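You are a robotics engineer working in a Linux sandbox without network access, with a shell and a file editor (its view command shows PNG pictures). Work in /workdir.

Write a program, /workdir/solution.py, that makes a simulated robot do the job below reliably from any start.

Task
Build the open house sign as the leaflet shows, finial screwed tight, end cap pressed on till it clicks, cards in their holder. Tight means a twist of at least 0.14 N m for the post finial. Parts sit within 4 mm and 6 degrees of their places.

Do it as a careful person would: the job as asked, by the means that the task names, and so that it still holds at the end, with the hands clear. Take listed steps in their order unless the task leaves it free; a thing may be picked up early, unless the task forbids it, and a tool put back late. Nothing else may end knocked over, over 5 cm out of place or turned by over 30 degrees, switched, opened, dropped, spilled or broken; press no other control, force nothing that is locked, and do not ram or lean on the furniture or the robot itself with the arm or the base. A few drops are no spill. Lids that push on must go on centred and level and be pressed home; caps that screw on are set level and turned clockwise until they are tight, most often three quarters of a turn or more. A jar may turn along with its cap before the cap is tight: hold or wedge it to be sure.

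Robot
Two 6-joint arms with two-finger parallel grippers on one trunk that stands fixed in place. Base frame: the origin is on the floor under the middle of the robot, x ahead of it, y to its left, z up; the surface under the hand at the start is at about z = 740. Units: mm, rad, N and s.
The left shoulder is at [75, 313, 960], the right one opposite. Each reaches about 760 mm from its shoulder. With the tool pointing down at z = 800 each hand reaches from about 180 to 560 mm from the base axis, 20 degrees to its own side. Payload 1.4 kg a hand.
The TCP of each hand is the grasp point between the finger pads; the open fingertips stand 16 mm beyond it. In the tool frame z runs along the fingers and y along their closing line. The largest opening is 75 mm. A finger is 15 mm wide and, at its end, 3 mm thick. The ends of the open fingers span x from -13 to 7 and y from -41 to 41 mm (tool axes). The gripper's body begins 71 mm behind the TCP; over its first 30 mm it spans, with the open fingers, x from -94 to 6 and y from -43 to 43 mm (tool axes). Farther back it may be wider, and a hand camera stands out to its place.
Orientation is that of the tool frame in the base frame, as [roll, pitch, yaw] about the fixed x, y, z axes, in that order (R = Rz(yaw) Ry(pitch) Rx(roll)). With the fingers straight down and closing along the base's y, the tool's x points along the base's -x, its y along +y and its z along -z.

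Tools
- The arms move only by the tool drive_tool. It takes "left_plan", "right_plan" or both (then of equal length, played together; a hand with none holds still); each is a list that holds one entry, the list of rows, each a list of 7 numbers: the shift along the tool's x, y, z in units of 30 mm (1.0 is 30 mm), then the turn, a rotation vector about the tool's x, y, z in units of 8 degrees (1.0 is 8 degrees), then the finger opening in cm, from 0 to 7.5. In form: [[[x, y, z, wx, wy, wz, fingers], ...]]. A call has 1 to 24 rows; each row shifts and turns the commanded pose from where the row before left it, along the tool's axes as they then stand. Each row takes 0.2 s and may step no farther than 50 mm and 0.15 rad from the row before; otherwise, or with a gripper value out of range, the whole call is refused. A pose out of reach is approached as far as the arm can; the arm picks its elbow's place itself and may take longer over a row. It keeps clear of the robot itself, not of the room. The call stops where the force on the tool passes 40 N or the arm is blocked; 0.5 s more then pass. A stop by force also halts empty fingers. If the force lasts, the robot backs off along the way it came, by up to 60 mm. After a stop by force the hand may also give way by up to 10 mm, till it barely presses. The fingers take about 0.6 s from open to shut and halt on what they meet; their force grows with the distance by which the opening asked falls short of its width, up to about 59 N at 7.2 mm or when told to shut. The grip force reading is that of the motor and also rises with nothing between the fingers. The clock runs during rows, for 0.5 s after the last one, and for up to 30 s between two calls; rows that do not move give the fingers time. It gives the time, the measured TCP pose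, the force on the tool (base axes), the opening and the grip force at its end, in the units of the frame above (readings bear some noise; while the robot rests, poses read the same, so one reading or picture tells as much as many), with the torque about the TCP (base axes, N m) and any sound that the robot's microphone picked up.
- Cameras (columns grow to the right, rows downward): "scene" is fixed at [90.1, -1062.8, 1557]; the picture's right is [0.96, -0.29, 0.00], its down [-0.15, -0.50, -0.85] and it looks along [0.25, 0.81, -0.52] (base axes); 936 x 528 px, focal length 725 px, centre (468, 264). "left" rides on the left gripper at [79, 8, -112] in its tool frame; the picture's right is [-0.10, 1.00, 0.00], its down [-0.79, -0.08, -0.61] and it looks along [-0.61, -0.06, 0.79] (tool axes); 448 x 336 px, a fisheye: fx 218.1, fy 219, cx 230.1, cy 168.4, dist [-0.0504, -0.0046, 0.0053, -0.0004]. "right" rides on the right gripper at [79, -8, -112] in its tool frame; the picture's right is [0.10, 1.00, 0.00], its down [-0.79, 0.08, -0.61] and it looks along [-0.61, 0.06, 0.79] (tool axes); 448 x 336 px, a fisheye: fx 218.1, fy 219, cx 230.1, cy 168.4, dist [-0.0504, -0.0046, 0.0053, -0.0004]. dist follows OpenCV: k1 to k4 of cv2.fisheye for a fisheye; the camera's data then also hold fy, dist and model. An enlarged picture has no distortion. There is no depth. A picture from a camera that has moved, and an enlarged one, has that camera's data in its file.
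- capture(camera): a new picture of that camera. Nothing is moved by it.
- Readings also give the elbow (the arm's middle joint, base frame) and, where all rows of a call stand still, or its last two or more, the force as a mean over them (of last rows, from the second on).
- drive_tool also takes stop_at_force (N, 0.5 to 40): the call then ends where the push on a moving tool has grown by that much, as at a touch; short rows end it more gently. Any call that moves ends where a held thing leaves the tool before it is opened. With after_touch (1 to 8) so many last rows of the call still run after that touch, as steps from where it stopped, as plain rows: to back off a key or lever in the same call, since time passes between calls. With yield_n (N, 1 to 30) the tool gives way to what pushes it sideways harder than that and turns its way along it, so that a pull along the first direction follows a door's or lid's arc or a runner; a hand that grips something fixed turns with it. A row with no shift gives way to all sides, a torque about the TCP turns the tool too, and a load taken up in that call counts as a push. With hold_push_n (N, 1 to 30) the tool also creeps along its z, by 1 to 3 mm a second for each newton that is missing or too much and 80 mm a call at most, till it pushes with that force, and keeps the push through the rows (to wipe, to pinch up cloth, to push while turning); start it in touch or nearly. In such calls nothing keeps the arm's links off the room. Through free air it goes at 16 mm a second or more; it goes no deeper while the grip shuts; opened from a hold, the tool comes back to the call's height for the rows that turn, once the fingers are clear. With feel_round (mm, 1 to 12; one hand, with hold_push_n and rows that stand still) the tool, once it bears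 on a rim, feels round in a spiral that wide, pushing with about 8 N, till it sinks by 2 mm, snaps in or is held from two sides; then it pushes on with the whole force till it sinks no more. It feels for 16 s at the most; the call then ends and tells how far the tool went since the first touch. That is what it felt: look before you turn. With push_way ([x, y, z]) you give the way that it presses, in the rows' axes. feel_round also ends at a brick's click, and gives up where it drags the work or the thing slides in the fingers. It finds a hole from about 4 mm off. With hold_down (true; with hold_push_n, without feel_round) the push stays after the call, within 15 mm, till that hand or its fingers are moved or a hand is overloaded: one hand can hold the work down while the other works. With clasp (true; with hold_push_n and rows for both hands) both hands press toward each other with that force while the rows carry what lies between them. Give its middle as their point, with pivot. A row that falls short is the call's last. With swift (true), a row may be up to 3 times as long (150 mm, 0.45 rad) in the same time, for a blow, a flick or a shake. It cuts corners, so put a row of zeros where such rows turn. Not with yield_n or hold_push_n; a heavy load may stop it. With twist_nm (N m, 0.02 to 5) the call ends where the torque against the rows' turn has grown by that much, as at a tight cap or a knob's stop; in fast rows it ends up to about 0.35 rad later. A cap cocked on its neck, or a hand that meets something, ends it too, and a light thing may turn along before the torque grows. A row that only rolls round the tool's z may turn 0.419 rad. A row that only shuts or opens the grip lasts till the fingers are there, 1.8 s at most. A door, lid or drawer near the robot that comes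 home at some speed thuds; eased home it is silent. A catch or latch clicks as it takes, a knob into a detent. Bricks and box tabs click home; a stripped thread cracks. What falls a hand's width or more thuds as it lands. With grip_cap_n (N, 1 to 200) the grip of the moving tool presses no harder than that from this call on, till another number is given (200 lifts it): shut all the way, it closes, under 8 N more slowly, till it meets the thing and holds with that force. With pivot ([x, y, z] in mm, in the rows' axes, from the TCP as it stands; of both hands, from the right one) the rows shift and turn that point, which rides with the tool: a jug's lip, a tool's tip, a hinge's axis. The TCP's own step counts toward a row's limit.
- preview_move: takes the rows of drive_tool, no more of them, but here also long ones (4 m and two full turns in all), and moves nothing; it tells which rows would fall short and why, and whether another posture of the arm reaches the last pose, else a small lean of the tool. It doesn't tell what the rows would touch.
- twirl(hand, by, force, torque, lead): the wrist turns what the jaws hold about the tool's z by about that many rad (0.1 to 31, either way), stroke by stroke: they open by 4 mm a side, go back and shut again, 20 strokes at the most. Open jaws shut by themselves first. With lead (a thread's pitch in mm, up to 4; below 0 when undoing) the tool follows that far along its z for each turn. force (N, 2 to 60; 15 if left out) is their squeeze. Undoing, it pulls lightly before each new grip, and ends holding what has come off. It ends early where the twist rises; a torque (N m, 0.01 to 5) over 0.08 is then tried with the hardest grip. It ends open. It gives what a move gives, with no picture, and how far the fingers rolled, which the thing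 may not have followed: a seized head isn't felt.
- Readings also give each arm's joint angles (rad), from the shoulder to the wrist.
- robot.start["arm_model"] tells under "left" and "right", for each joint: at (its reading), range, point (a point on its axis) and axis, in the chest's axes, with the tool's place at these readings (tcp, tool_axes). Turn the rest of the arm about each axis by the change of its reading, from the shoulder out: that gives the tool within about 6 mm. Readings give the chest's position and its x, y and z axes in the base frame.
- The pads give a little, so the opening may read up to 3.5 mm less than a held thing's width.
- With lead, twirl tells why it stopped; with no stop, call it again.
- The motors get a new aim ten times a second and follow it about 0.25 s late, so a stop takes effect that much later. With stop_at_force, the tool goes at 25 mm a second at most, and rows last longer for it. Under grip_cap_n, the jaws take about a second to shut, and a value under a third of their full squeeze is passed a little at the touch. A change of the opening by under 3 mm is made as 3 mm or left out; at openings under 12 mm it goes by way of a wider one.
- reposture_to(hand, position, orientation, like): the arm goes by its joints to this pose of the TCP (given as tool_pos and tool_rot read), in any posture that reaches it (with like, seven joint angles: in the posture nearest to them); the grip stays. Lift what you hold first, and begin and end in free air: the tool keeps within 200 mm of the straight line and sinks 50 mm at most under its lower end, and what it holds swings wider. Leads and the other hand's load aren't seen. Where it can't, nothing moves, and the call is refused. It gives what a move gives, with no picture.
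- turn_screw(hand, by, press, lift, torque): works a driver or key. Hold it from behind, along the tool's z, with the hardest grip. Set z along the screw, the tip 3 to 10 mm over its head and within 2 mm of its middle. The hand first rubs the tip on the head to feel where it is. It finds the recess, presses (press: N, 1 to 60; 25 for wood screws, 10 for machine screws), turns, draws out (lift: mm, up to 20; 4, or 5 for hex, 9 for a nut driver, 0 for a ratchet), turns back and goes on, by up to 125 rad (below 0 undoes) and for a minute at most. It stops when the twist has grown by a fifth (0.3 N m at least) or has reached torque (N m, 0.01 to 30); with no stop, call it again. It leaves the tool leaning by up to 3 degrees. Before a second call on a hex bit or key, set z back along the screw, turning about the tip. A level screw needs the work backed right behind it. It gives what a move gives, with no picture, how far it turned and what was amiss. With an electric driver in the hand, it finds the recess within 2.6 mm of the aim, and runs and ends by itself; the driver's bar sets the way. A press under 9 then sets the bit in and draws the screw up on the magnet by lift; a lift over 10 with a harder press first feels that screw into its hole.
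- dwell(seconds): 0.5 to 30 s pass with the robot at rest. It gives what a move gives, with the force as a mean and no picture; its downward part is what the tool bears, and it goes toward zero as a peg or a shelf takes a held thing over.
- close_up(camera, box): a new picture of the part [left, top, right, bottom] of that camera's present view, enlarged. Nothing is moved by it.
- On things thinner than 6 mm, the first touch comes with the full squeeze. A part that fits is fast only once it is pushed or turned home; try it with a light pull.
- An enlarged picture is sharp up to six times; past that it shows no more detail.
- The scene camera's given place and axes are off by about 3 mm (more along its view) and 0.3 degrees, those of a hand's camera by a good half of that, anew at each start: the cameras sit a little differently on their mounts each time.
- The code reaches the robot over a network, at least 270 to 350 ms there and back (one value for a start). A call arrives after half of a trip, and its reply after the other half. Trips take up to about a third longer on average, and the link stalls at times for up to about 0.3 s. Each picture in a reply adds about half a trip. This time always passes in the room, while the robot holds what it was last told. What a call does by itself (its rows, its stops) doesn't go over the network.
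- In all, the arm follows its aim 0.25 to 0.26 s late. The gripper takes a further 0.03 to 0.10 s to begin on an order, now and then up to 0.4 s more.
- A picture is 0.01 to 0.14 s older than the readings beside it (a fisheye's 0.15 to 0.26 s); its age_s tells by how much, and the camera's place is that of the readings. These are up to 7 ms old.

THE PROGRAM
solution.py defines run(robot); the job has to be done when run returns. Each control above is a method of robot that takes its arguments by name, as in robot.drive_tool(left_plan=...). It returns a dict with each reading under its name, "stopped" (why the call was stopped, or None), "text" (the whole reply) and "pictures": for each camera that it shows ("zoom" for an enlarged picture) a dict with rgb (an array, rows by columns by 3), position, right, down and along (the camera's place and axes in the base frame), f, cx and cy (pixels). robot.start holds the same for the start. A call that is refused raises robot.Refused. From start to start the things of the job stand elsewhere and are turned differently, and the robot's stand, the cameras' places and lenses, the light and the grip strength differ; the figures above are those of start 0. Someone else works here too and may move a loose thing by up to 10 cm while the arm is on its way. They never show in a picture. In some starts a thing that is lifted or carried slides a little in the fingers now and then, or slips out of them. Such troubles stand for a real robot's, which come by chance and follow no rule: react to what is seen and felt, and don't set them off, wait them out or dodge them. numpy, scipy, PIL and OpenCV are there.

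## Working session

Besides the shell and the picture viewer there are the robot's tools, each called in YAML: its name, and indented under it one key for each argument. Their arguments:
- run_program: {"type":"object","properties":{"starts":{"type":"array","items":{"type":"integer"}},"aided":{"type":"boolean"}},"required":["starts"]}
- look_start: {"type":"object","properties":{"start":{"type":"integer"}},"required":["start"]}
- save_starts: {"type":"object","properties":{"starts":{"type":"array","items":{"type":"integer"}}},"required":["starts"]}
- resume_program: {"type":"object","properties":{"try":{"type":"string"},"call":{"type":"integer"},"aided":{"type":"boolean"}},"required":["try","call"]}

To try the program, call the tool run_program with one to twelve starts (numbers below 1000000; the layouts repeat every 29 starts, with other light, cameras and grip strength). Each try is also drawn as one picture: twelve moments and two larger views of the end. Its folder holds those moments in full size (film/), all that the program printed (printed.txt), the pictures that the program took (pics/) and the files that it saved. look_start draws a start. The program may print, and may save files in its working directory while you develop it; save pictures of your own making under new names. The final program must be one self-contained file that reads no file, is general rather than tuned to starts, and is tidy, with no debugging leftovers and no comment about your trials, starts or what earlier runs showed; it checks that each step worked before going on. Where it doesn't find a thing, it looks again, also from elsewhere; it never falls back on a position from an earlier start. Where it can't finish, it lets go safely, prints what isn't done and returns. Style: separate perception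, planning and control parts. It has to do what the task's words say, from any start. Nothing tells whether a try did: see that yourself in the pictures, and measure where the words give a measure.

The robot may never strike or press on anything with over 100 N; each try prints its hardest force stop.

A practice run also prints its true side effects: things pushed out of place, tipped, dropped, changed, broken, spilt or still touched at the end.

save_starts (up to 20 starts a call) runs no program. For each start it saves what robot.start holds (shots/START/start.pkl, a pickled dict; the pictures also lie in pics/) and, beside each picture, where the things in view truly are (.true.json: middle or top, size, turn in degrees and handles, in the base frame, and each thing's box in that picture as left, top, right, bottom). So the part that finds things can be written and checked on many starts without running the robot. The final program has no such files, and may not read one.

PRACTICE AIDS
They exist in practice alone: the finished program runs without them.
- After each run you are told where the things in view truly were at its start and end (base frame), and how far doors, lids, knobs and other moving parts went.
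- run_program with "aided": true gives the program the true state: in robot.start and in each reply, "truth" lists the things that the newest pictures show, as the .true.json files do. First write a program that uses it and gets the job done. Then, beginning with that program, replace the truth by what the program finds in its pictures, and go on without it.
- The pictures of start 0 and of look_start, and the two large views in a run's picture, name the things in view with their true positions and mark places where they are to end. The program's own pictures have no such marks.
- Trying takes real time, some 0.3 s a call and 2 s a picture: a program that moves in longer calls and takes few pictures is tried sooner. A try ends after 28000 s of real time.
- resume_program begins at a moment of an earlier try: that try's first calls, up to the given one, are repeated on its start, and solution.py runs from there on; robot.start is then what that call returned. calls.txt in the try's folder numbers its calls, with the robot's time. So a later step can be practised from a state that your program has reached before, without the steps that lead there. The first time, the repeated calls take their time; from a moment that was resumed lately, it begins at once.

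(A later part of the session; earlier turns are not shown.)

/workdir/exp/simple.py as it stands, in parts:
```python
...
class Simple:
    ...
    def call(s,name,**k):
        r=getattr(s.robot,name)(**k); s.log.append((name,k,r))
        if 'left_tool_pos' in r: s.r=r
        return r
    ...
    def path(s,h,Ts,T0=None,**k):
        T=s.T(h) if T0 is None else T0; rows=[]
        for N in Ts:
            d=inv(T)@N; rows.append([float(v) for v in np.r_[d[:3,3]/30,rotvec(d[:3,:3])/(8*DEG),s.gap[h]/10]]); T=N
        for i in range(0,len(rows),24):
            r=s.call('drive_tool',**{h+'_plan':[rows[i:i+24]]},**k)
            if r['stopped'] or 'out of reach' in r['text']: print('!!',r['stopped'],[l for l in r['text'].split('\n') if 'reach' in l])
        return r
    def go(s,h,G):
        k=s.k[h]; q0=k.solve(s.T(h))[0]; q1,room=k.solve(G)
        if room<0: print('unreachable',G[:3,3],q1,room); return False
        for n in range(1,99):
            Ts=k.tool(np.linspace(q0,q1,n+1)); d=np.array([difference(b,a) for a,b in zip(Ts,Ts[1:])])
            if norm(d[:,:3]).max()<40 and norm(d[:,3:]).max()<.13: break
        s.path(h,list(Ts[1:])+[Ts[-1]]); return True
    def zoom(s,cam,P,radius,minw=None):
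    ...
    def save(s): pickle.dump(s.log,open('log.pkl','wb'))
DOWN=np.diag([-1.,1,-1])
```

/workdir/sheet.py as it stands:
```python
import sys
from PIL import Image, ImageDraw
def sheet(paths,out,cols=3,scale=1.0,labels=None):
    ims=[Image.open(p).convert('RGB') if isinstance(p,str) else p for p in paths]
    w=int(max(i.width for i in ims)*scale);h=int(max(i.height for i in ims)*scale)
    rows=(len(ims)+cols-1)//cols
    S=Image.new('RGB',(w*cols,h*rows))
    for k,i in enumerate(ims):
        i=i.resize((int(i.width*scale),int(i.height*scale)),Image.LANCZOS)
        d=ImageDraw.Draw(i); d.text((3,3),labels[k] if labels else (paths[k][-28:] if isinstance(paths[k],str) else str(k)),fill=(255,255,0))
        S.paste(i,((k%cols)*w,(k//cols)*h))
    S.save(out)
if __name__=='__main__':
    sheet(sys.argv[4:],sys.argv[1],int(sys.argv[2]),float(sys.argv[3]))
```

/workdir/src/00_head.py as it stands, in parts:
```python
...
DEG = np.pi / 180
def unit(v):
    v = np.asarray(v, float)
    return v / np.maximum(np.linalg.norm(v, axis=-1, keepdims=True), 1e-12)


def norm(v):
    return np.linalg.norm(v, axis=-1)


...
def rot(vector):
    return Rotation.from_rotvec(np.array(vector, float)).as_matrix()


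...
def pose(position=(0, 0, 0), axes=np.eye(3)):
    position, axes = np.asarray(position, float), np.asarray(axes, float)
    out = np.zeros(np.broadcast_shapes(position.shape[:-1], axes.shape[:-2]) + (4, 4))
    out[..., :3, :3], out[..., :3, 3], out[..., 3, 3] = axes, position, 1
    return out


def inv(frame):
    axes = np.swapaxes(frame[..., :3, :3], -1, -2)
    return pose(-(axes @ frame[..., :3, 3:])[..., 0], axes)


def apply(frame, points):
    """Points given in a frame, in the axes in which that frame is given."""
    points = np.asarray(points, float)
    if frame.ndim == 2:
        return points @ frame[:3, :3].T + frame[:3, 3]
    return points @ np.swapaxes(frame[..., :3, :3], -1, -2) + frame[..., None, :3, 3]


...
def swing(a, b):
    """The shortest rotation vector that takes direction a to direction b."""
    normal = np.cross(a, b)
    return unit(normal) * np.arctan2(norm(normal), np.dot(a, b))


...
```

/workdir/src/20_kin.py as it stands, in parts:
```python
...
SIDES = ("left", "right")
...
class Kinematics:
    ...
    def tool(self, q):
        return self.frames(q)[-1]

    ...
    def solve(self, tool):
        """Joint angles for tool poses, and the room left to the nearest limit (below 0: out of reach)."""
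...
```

View /workdir/v/a.png

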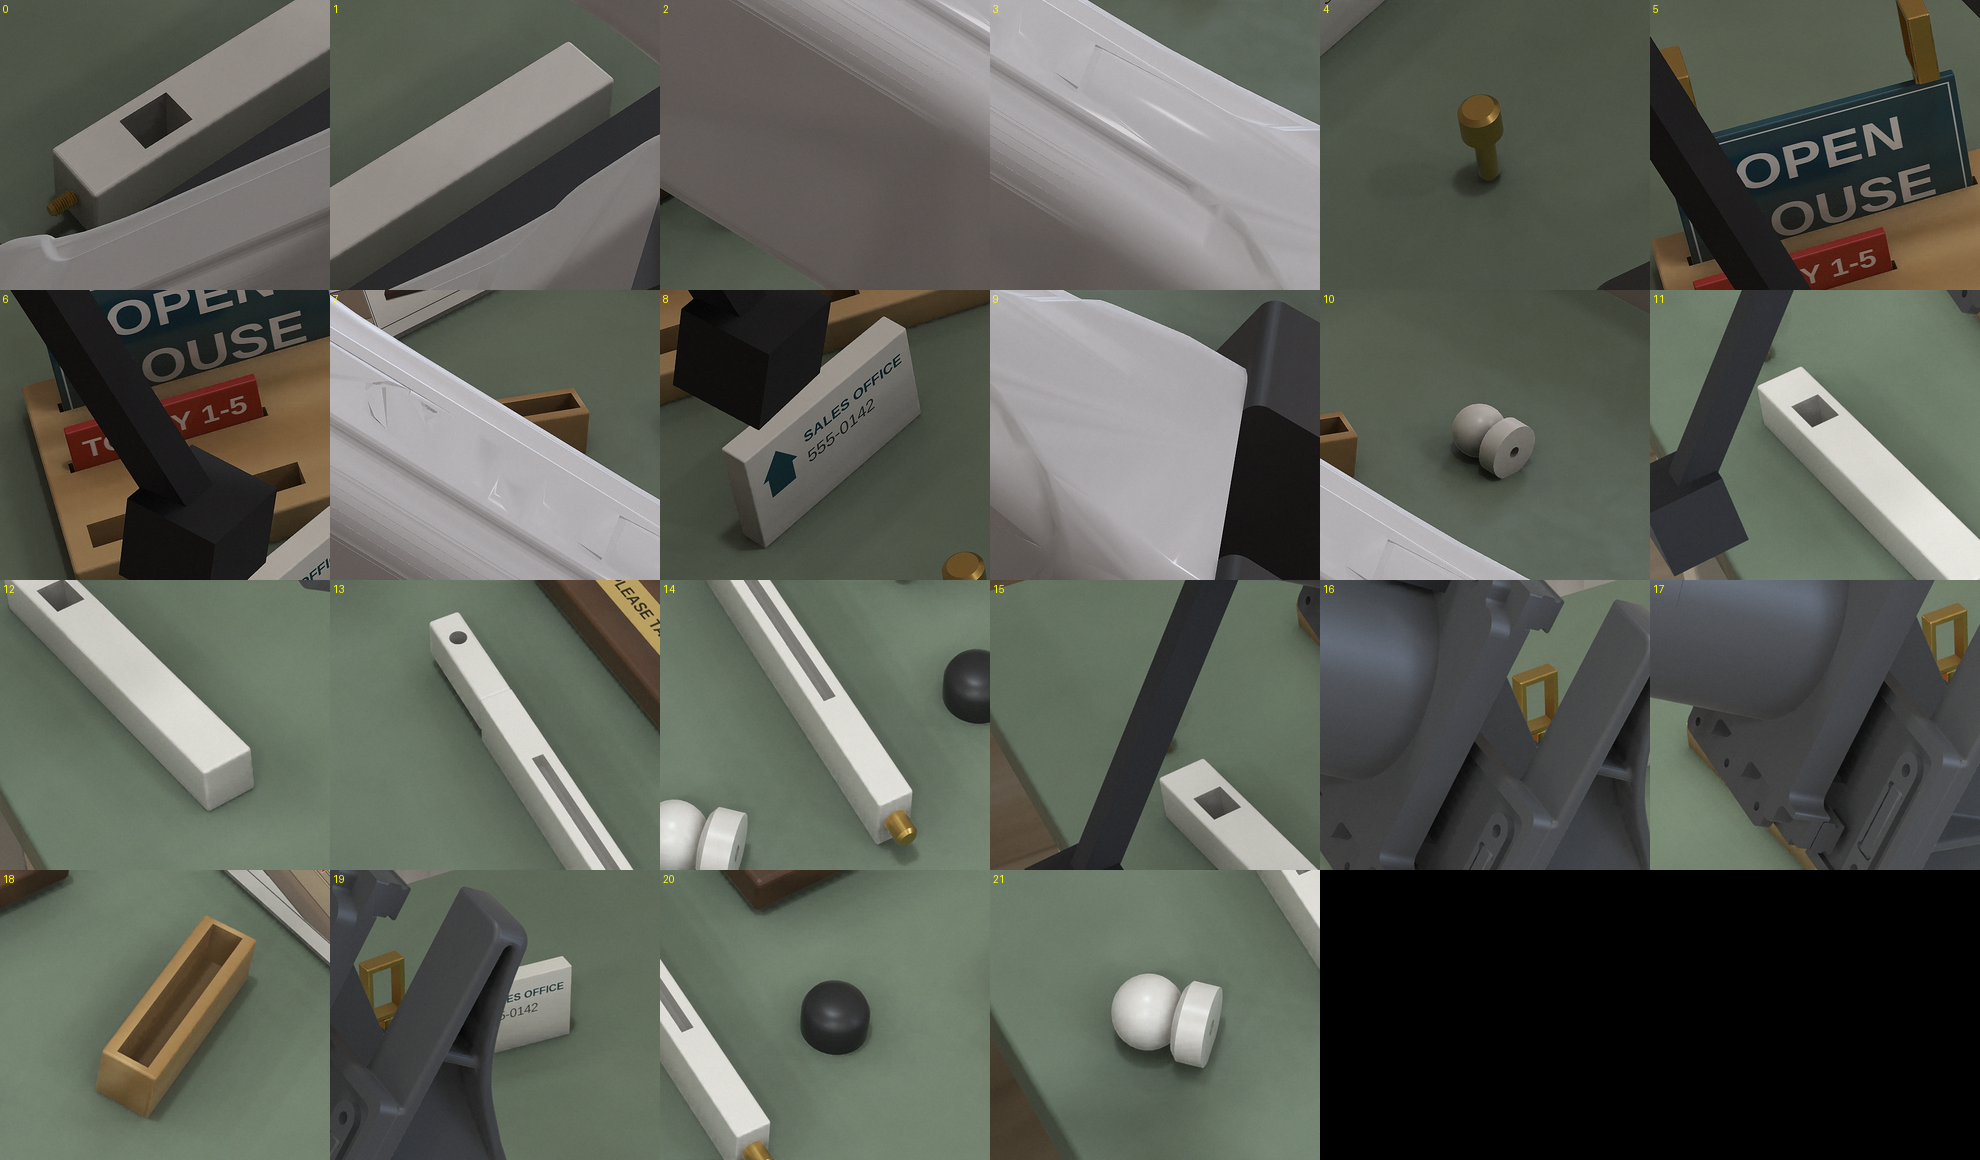

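```bash
cd /workdir; cat > exp/e2.py <<'EOF'
def run(robot):
    s=Simple(robot); rng=np.random.default_rng(1)
    tr={t['name']:t for t in robot.start['truth']}
    park={h:s.k[h].tool([0.9 if h=='left' else -0.7,-0.5,0.1,1.0,0,0]) for h in SIDES}
    for h in SIDES: s.go(h,park[h])
    r=s.call('capture',camera='scene')
    tr.update({t['name']:t for t in r['truth']}); tr.pop('sign leaflet',None)
    for n,t in tr.items():
        s.zoom('scene',t['centre'],max(t['size'])*.55); s.log[-1][1]['what']=n
    b=np.array(tr['sign base']['centre']); pan=np.array(tr['hanging sign panel']['centre'])
    body=np.array([[0,40,16],[0,-40,16],[-94,50,-71],[-94,-50,-71],[95,0,-100],[0,90,-70],[0,-90,-70],[-44,0,-200]])
    for h in SIDES:
        st=robot.start;c=st['pictures'][h]
        M=inv(pose(st[h+'_tool_pos'],Rotation.from_euler('xyz',st[h+'_tool_rot']).as_matrix()))@pose(c['position'],np.array([c['right'],c['down'],c['along']]).T)
        def safe(T):
            P=apply(T,body)
            return (P[:,2]>830).all() and ((norm(P[:,:2]-pan[:2])>140)|(P[:,2]>900)).all() and (P[:,0]<b[0]+110).all() and ((P[:,0]>200)|(P[:,2]>960)).all()
        n=0
        for it in range(200000):
            if n>=24: break
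            R=rot([*rng.normal(0,.6,2),0])@rot(Z*rng.uniform(-2,2))@DOWN
            T=pose([rng.uniform(250,b[0]+80),b[1]+(rng.uniform(-50,330) if h=='left' else rng.uniform(-300,100)),rng.uniform(840,1000)],R)
            q,room=s.k[h].solve(T)
            if room<.12 or not safe(T): continue
            def seen(P):
                p=apply(inv(T@M),P); return p[2]>50 and abs(p[0]/p[2])<.9 and -.8<p[1]/p[2]<-.12
            if not seen(b): continue
            q0=s.k[h].solve(s.T(h))[0]
            if not all(safe(t) for t in s.k[h].tool(np.linspace(q0,q,12))[2:]): continue
            s.go(h,T); n+=1
            s.call('dwell',seconds=0.5)
            s.call('capture',camera=h)
            s.zoom(h,b,135); s.log[-1][1]['what']='sign base'
            near=sorted([(norm(t['centre']-(T@M)[:3,3]),k) for k,t in tr.items() if k!='sign base' and seen(t['centre'])])[:3]
            for _,k in near:
                s.zoom(h,tr[k]['centre'],max(tr[k]['size'])*.5+25); s.log[-1][1]['what']=k
        s.go(h,s.k[h].tool([s.k[h].solve(s.T(h))[0][0],-0.2,0.0,1.0,0,0]))
        s.go(h,park[h])
    s.save()
EOF
cat src/00_head.py src/20_kin.py exp/simple.py exp/e2.py > solution.py
```

```text
(no output)
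```

run_program:
  starts: [0,8,11]
  aided: true

```text
start 0: the program ran to its end; ended at 335 s after 303 calls; force stops 0; side effects: none; picture: runs/006_start0/film.png
truly, at the start (base frame, mm): sign post middle [294.0, 145.0, 754.0], turned -76.0 degrees; sign arm middle [341.0, -114.0, 754.0], turned -79.0 degrees; brass locking peg middle [603.0, -143.0, 760.0], turned 43.0 degrees; hanging sign panel middle [500.0, 253.0, 806.0], turned -104.0 degrees; rider strip middle [466.0, 288.0, 764.0], turned -104.0 degrees; card holder middle [449.0, -250.0, 754.0], turned 50.0 degrees; sales card pack middle [659.0, 284.0, 765.0], turned 125.0 degrees; arm end cap middle [270.0, -227.0, 749.0], turned -50.0 degrees; post finial middle [242.0, -68.0, 755.0], turned -176.0 degrees; sign base middle [470.0, -25.0, 768.0], turned -90.0 degrees; sign parts rack middle [460.0, 263.0, 749.0], turned -104.0 degrees
truly, at the end (base frame, mm): sign post middle [294.0, 145.0, 754.0], turned -76.0 degrees; sign arm middle [341.0, -114.0, 754.0], turned -79.0 degrees; brass locking peg middle [603.0, -143.0, 760.0], turned 43.0 degrees; hanging sign panel middle [500.0, 253.0, 806.0], turned -104.0 degrees; rider strip middle [466.0, 288.0, 764.0], turned -104.0 degrees; card holder middle [449.0, -250.0, 754.0], turned 50.0 degrees; sales card pack middle [659.0, 284.0, 765.0], turned 125.0 degrees; arm end cap middle [270.0, -227.0, 749.0], turned -50.0 degrees; post finial middle [242.0, -68.0, 755.0], turned -176.0 degrees

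start 8: the program ran to its end; ended at 348 s after 305 calls; force stops 0; side effects: none; picture: runs/006_start8/film.png
truly, at the start (base frame, mm): sign post middle [328.0, 100.0, 754.0], turned -72.0 degrees; sign arm middle [349.0, -169.0, 754.0], turned -84.0 degrees; brass locking peg middle [583.0, 28.0, 760.0], turned -94.0 degrees; hanging sign panel middle [548.0, 203.0, 806.0], turned -119.0 degrees; rider strip middle [524.0, 246.0, 764.0], turned -119.0 degrees; card holder middle [362.0, -406.0, 754.0], turned -134.0 degrees; sales card pack middle [346.0, 304.0, 765.0], turned 57.0 degrees; arm end cap middle [243.0, -260.0, 749.0], turned 163.0 degrees; post finial middle [407.0, -328.0, 755.0], turned -83.0 degrees; sign base middle [470.0, -75.0, 768.0], turned -90.0 degrees; sign parts rack middle [512.0, 223.0, 749.0], turned -119.0 degrees
truly, at the end (base frame, mm): sign post middle [328.0, 100.0, 754.0], turned -72.0 degrees; sign arm middle [349.0, -169.0, 754.0], turned -84.0 degrees; brass locking peg middle [583.0, 28.0, 760.0], turned -94.0 degrees; hanging sign panel middle [548.0, 203.0, 806.0], turned -119.0 degrees; rider strip middle [524.0, 246.0, 764.0], turned -119.0 degrees; card holder middle [362.0, -406.0, 754.0], turned -134.0 degrees; sales card pack middle [346.0, 304.0, 765.0], turned 57.0 degrees; arm end cap middle [243.0, -260.0, 749.0], turned 163.0 degrees; post finial middle [407.0, -328.0, 755.0], turned -83.0 degrees

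start 11: the program ran to its end; ended at 356 s after 313 calls; force stops 0; side effects: none; picture: runs/006_start11/film.png
truly, at the start (base frame, mm): sign post middle [315.0, 91.0, 754.0], turned -82.0 degrees; sign arm middle [407.0, -109.0, 754.0], turned -99.0 degrees; brass locking peg middle [617.0, 272.0, 760.0], turned 75.0 degrees; hanging sign panel middle [550.0, 301.0, 806.0], turned -83.0 degrees; rider strip middle [506.0, 322.0, 764.0], turned -83.0 degrees; card holder middle [617.0, -326.0, 754.0], turned 92.0 degrees; sales card pack middle [542.0, 207.0, 765.0], turned -178.0 degrees; arm end cap middle [537.0, -415.0, 749.0], turned 96.0 degrees; post finial middle [619.0, -187.0, 755.0], turned -1.0 degrees; sign parts rack middle [509.0, 297.0, 749.0], turned -83.0 degrees; sign base middle [520.0, 25.0, 768.0], turned -90.0 degrees
truly, at the end (base frame, mm): sign post middle [315.0, 91.0, 754.0], turned -82.0 degrees; sign arm middle [407.0, -109.0, 754.0], turned -99.0 degrees; brass locking peg middle [617.0, 272.0, 760.0], turned 75.0 degrees; hanging sign panel middle [550.0, 301.0, 806.0], turned -83.0 degrees; rider strip middle [506.0, 322.0, 764.0], turned -83.0 degrees; card holder middle [617.0, -326.0, 754.0], turned 92.0 degrees; sales card pack middle [542.0, 207.0, 765.0], turned -178.0 degrees; arm end cap middle [537.0, -415.0, 749.0], turned 96.0 degrees; post finial middle [619.0, -187.0, 755.0], turned -1.0 degrees
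```

```bash
cd /workdir; python3 sheet.py v/a.png 8 0.55 $(ls runs/006_start8/pics/*zoom.png | tail -n +12 | awk 'NR%4==0' | head -32)
```

```text
(no output)
```

View /workdir/v/a.png

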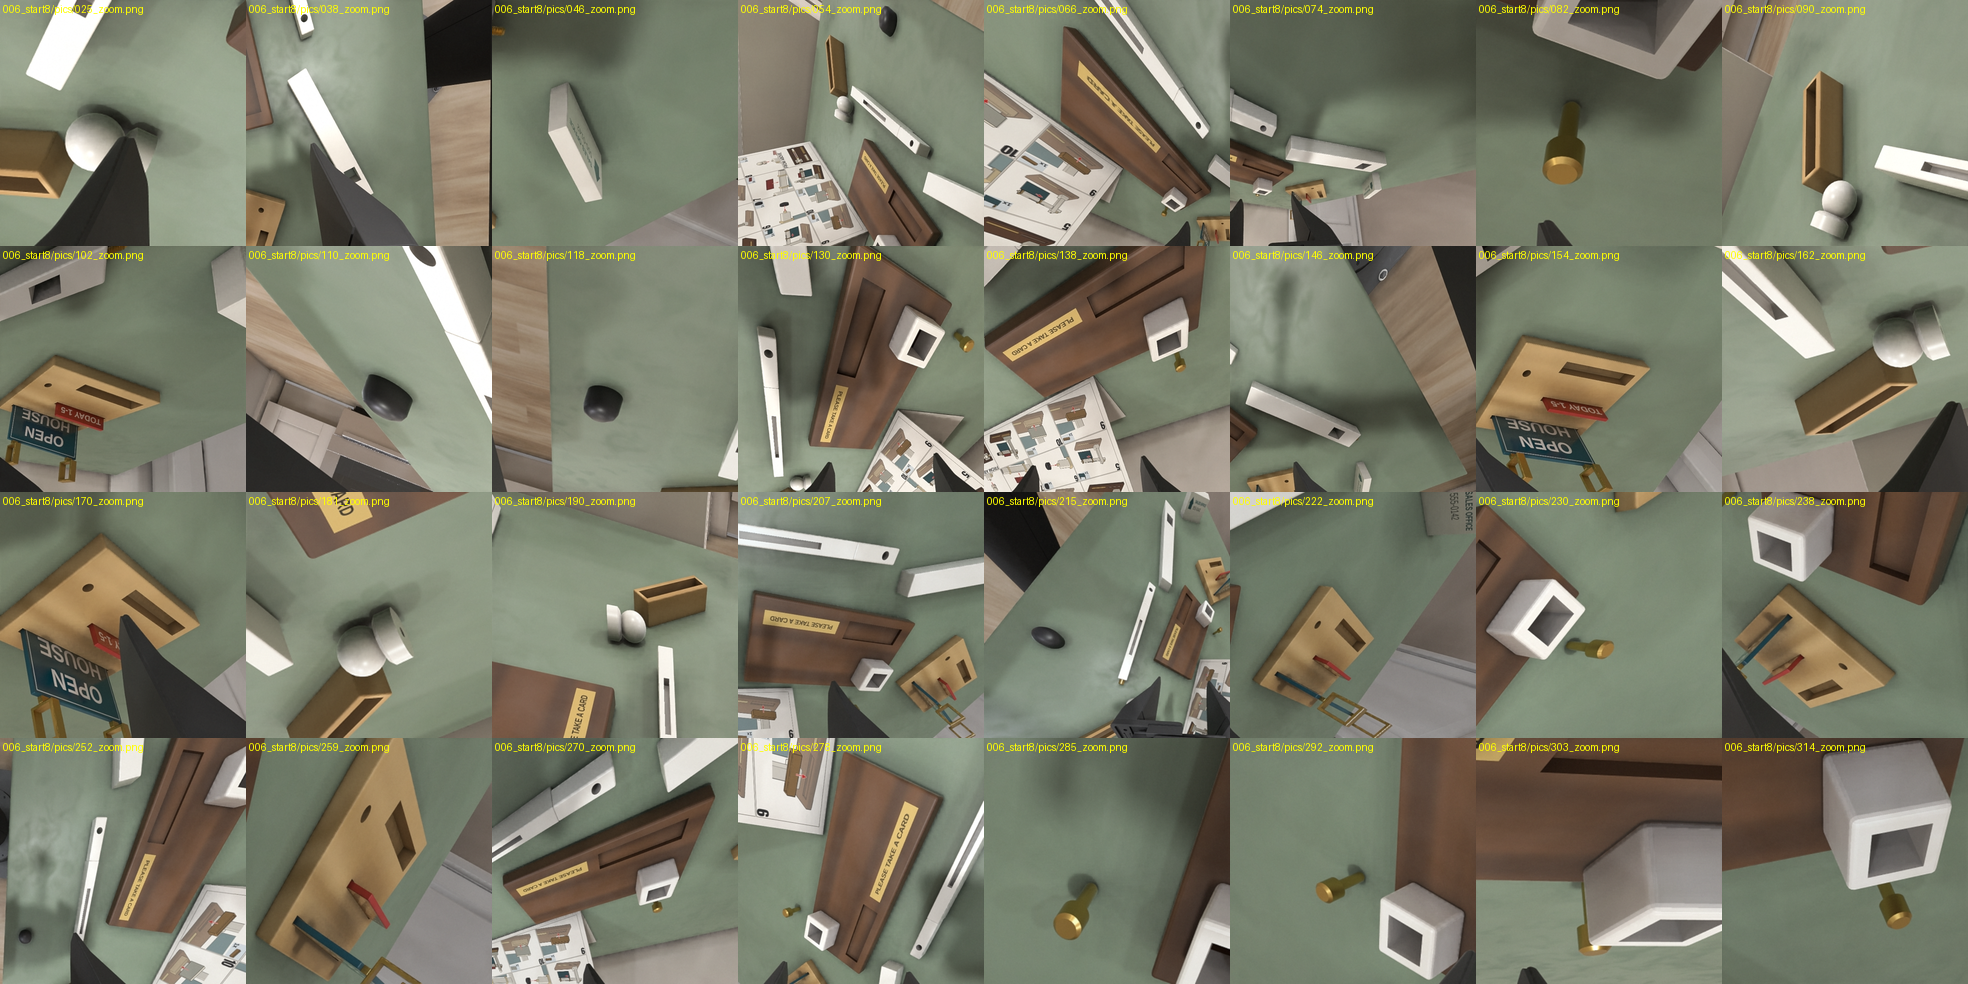

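```bash
cd /workdir; cat > exp/io_.py <<'EOF'
import pickle,sys,glob
import numpy as np
np.set_printoptions(precision=2,suppress=True,linewidth=200)
def load(g,*names):
    for n in names:
        for f in sorted(glob.glob('/workdir/src/'+n+'*.py')): exec(compile(open(f).read(),f,'exec'),g)
def stations(run):
    log=pickle.load(open(f'/workdir/runs/{run}/log.pkl','rb'))
    start=log[0][2]; last=start; out=[]; truth={}; prev=start
    for name,k,r in log:
        for t in r.get('truth',[]): truth[t['name']]=t
        if 'left_tool_pos' in r:
            if name=='drive_tool': prev=last
            last=r
        if name=='capture': out.append(dict(cam=k['camera'],read=last,prev=prev,full=r['pictures'][k['camera']],zooms=[]))
        if name=='close_up': out[-1]['zooms'].append((k.get('what'),r['pictures']['zoom']))
    return start,truth,out
EOF
python3 - <<'EOF'
import sys; sys.path.insert(0,'exp')
from io_ import *
from sheet import sheet
from PIL import Image
ims=[];lab=[]
for run in ['006_start0','006_start8','006_start11']:
    st,tr,S=stations(run)
    for w in ['hanging sign panel','arm end cap','rider strip']:
        c=[(p['f']/np.linalg.norm(p['position']-tr[w]['centre']),id(p),p) for s in S for n,p in s['zooms'] if n==w]
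        for f,_,p in sorted(c)[::-1][:2 if 'panel' in w else 1]:
            im=Image.fromarray(p['rgb'])
            if im.width>500: im=im.crop((204,0,732,528)).resize((448,448))
            ims.append(im);lab.append(w)
sheet(ims,'v/a.png',4,1,lab)
EOF
```

```text
(no output)
```

View /workdir/v/a.png

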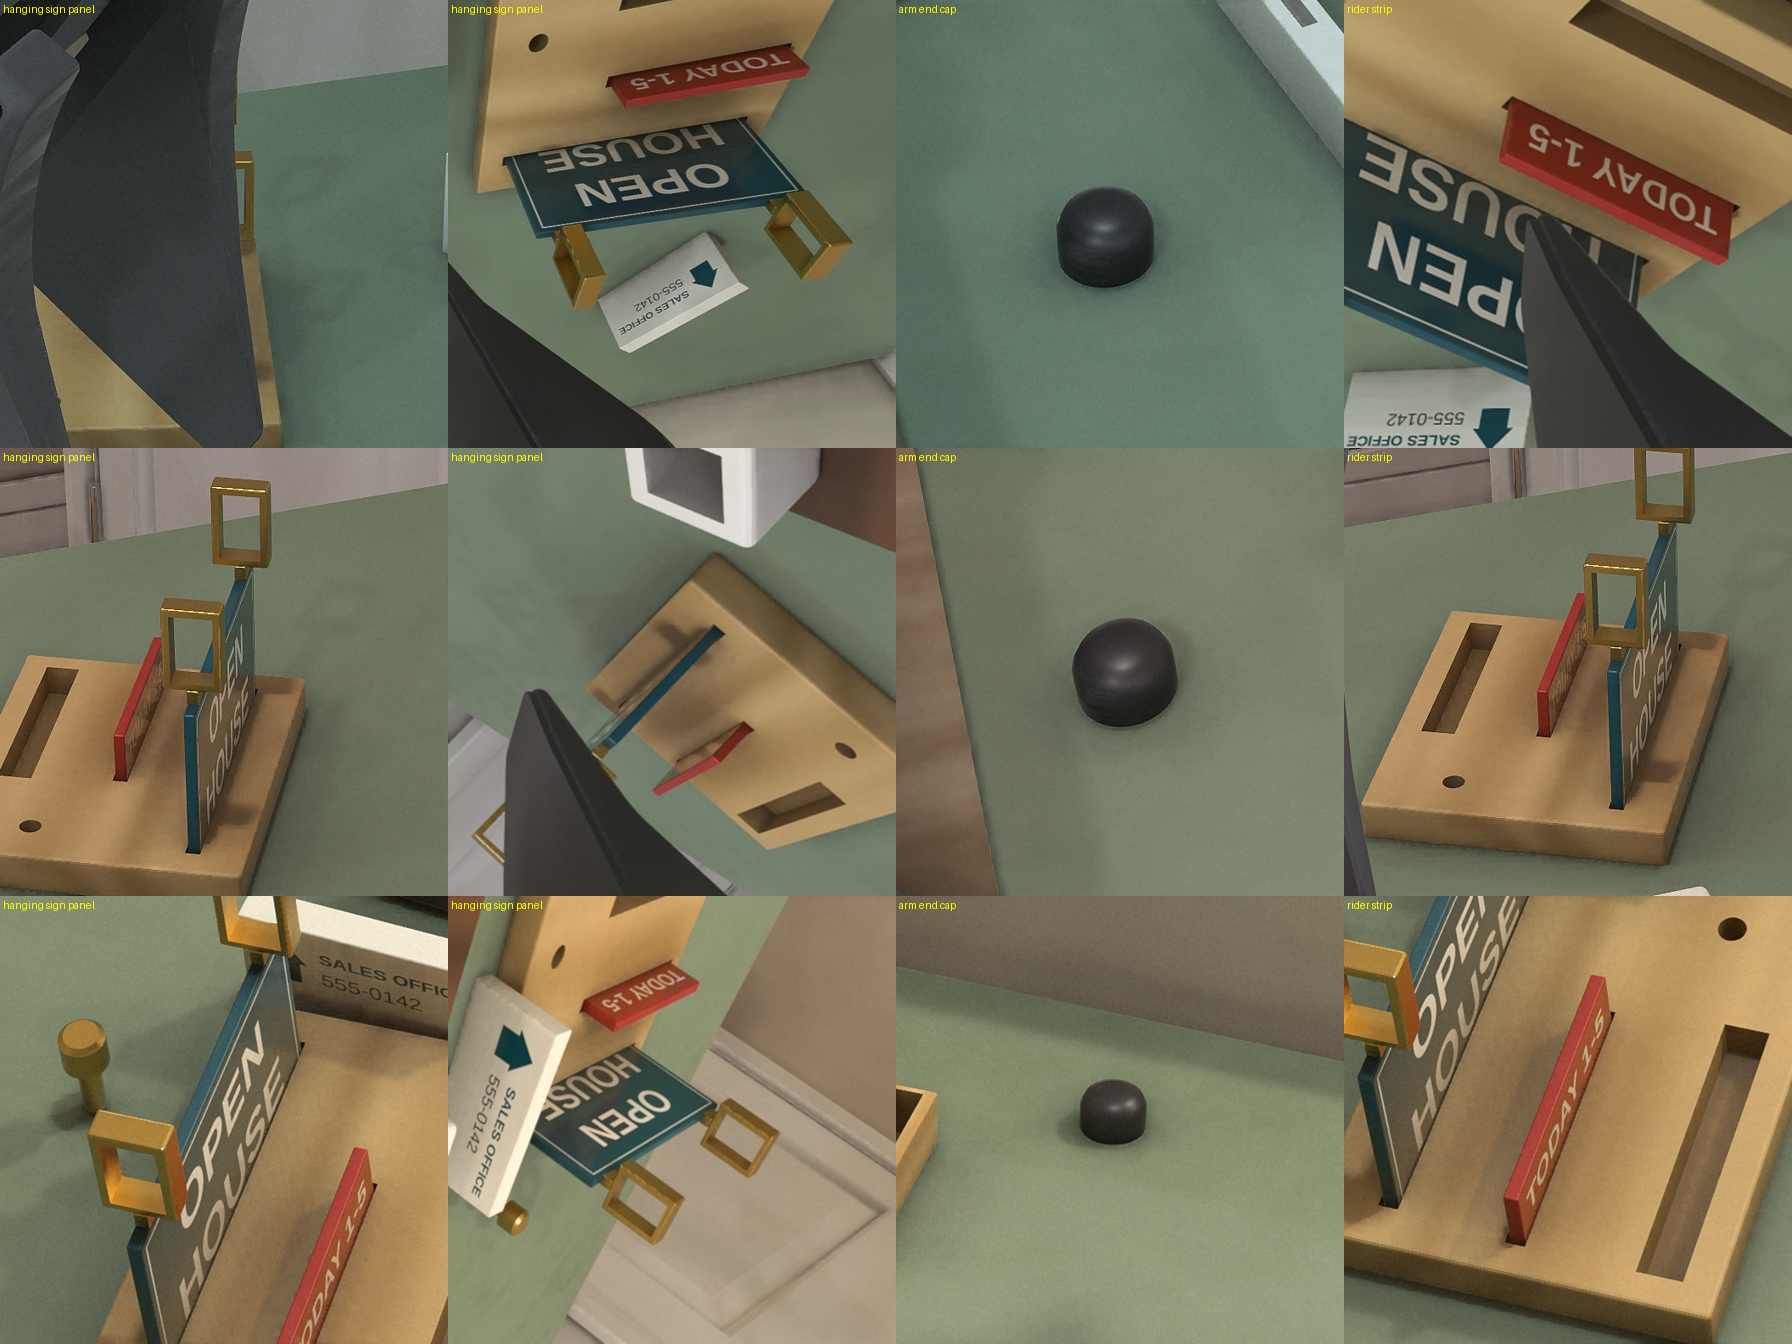

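```bash
cd /workdir; cat > exp/e3.py <<'EOF'
def run(robot):
    s=Simple(robot); h='right'
    s.go('left',s.k['left'].tool([0.9,-0.5,0.1,1.0,0,0]))
    C=robot.start['pictures']['scene']['position']; P=np.array([400.,-350,1150]); d=unit(P-C)
    for ax in (Y,X,Z):
        best=None
        for sg in (1,-1):
            for a in np.arange(0,360,5)*DEG:
                T=pose(P,rot(d*a)@rot(swing(ax,sg*d))); q,room=s.k[h].solve(T)
                if best is None or room>best[0]: best=(room,T)
        print(best); s.go(h,best[1])
        for gap in (75,0):
            s.gap[h]=gap; s.path(h,[s.T(h)]*4)
            s.call('capture',camera='scene')
            s.zoom('scene',apply(s.T(h),[0,0,-100]),170)
            s.zoom('scene',apply(s.T(h),[-20,0,-30]),70)
    s.go(h,pose([330,-520,900],DOWN))
    for gap in (75,50,30,15,0):
        s.gap[h]=gap; s.path(h,[s.T(h)]*4); print(s.r['right_finger_gap'],s.r['right_grip_force'])
        s.call('capture',camera=h); s.zoom(h,s.T(h)[:3,3],55)
    s.save()
EOF
cat src/00_head.py src/20_kin.py exp/simple.py exp/e3.py > solution.py
```

```text
(no output)
```

run_program:
  starts: [8]
  aided: true

```text
start 8: the program ran to its end; ended at 52 s after 43 calls; force stops 0; side effects: none; picture: runs/007_start8/film.png
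truly, at the start (base frame, mm): sign post middle [328.0, 100.0, 754.0], turned -72.0 degrees; sign arm middle [349.0, -169.0, 754.0], turned -84.0 degrees; brass locking peg middle [583.0, 28.0, 760.0], turned -94.0 degrees; hanging sign panel middle [548.0, 203.0, 806.0], turned -119.0 degrees; rider strip middle [524.0, 246.0, 764.0], turned -119.0 degrees; card holder middle [362.0, -406.0, 754.0], turned -134.0 degrees; sales card pack middle [346.0, 304.0, 765.0], turned 57.0 degrees; arm end cap middle [243.0, -260.0, 749.0], turned 163.0 degrees; post finial middle [407.0, -328.0, 755.0], turned -83.0 degrees; sign base middle [470.0, -75.0, 768.0], turned -90.0 degrees; sign parts rack middle [512.0, 223.0, 749.0], turned -119.0 degrees
truly, at the end (base frame, mm): sign post middle [328.0, 100.0, 754.0], turned -72.0 degrees; sign arm middle [349.0, -169.0, 754.0], turned -84.0 degrees; brass locking peg middle [583.0, 28.0, 760.0], turned -94.0 degrees; hanging sign panel middle [548.0, 203.0, 806.0], turned -119.0 degrees; rider strip middle [524.0, 246.0, 764.0], turned -119.0 degrees; card holder middle [362.0, -406.0, 754.0], turned -134.0 degrees; sales card pack middle [346.0, 304.0, 765.0], turned 57.0 degrees; arm end cap middle [243.0, -260.0, 749.0], turned 163.0 degrees; post finial middle [407.0, -328.0, 755.0], turned -83.0 degrees; sign leaflet middle [666.0, -314.0, 873.0], turned -86.0 degrees
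(np.float64(0.8980403785449305), array([[-4.02007458e-01,  2.84669295e-01,  8.70260534e-01,
         4.00000000e+02],
       [-3.81786924e-01,  8.11766634e-01, -4.41897812e-01,
        -3.50000000e+02],
       [-8.32243203e-01, -5.09900309e-01, -2.17653226e-01,
         1.15000000e+03],
       [ 0.00000000e+00,  0.00000000e+00,  0.00000000e+00,
         1.00000000e+00]]))
(np.float64(0.8769671935692389), array([[ 2.84669295e-01,  5.09900309e-01,  8.11766634e-01,
         4.00000000e+02],
       [ 8.11766634e-01,  3.22199697e-01, -4.87054707e-01,
        -3.50000000e+02],
       [-5.09900309e-01,  7.97614588e-01, -3.22199697e-01,
         1.15000000e+03],
       [ 0.00000000e+00,  0.00000000e+00,  0.00000000e+00,
         1.00000000e+00]]))
(np.float64(-0.5085757420902228), array([[ 5.42456746e-01,  7.90382231e-01,  2.84669295e-01,
         4.00000000e+02],
       [ 3.02147517e-01, -4.99741743e-01,  8.11766634e-01,
        -3.50000000e+02],
       [ 7.83867053e-01, -3.54336166e-01, -5.09900309e-01,
         1.15000000e+03],
       [ 0.00000000e+00,  0.00000000e+00,  0.00000000e+00,
         1.00000000e+00]]))
unreachable [ 400. -350. 1150.] [-0.63547737  0.40052601 -0.41402916  2.04446574  0.96538699  1.45287351] -0.5085757420902228
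74.9 0.0
49.9 0.0
30.1 0.1
15.0 0.0
0.0 41.2
```

```bash
cd /workdir; python3 - <<'EOF'
import sys; sys.path.insert(0,'exp')
from io_ import *
load(globals(),'00','20')
from sheet import sheet
from PIL import Image
st,tr,S=stations('007_start8'); ims=[]
for i,(a,b,c0) in [(0,(0,2,0)),(2,(1,2,0)),(3,(1,2,0))]:
  s=S[i]; r=s['read']; T=pose(r['right_tool_pos'],Rotation.from_euler('xyz',r['right_tool_rot']).as_matrix())
  for zi,(ra,rb,sc,g) in enumerate([((-170,170),(-300,40),1.8,50),((-100,70) if a==0 else (-85,85),(-130,40),3.6,10)]):
    p=s['zooms'][zi][1]; C=pose(p['position'],np.array([p['right'],p['down'],p['along']]).T)
    A,B=np.meshgrid(np.arange(ra[0],ra[1],1/sc),np.arange(rb[0],rb[1],1/sc)); P=np.zeros(A.shape+(3,)); P[...,a]=A;P[...,b]=B
    Q=apply(inv(C)@T,P); im=cv2.remap(p['rgb'],(Q[...,0]/Q[...,2]*p['f']+p['cx']).astype('f4'),(Q[...,1]/Q[...,2]*p['f']+p['cy']).astype('f4'),cv2.INTER_LINEAR)
    im=(255*(im/255)**.6).astype('u1'); o=im.copy()
    for v in range(-300,300,g):
        cv2.line(o,(int((v-ra[0])*sc),0),(int((v-ra[0])*sc),999),(255,255,0) if v%50==0 else (0,255,255));cv2.line(o,(0,int((v-rb[0])*sc)),(999,int((v-rb[0])*sc)),(255,255,0) if v%50==0 else (0,255,255))
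    im=cv2.addWeighted(im,.75,o,.25,0)
    for v in range(-300,300,50):
        cv2.putText(im,str(v),(int((v-ra[0])*sc),605),0,.4,(255,0,0));cv2.putText(im,str(v),(0,int((v-rb[0])*sc)),0,.4,(255,0,0))
    ims.append(Image.fromarray(im))
sheet(ims[::2]+ims[1::2],'v/a.png',3,1)
sheet([Image.fromarray(s['zooms'][0][1]['rgb']) for s in S[6:]]+[Image.fromarray(s['full']['rgb']) for s in S[6:]],'v/b.png',5,.8)
EOF
```

```text
(no output)
```

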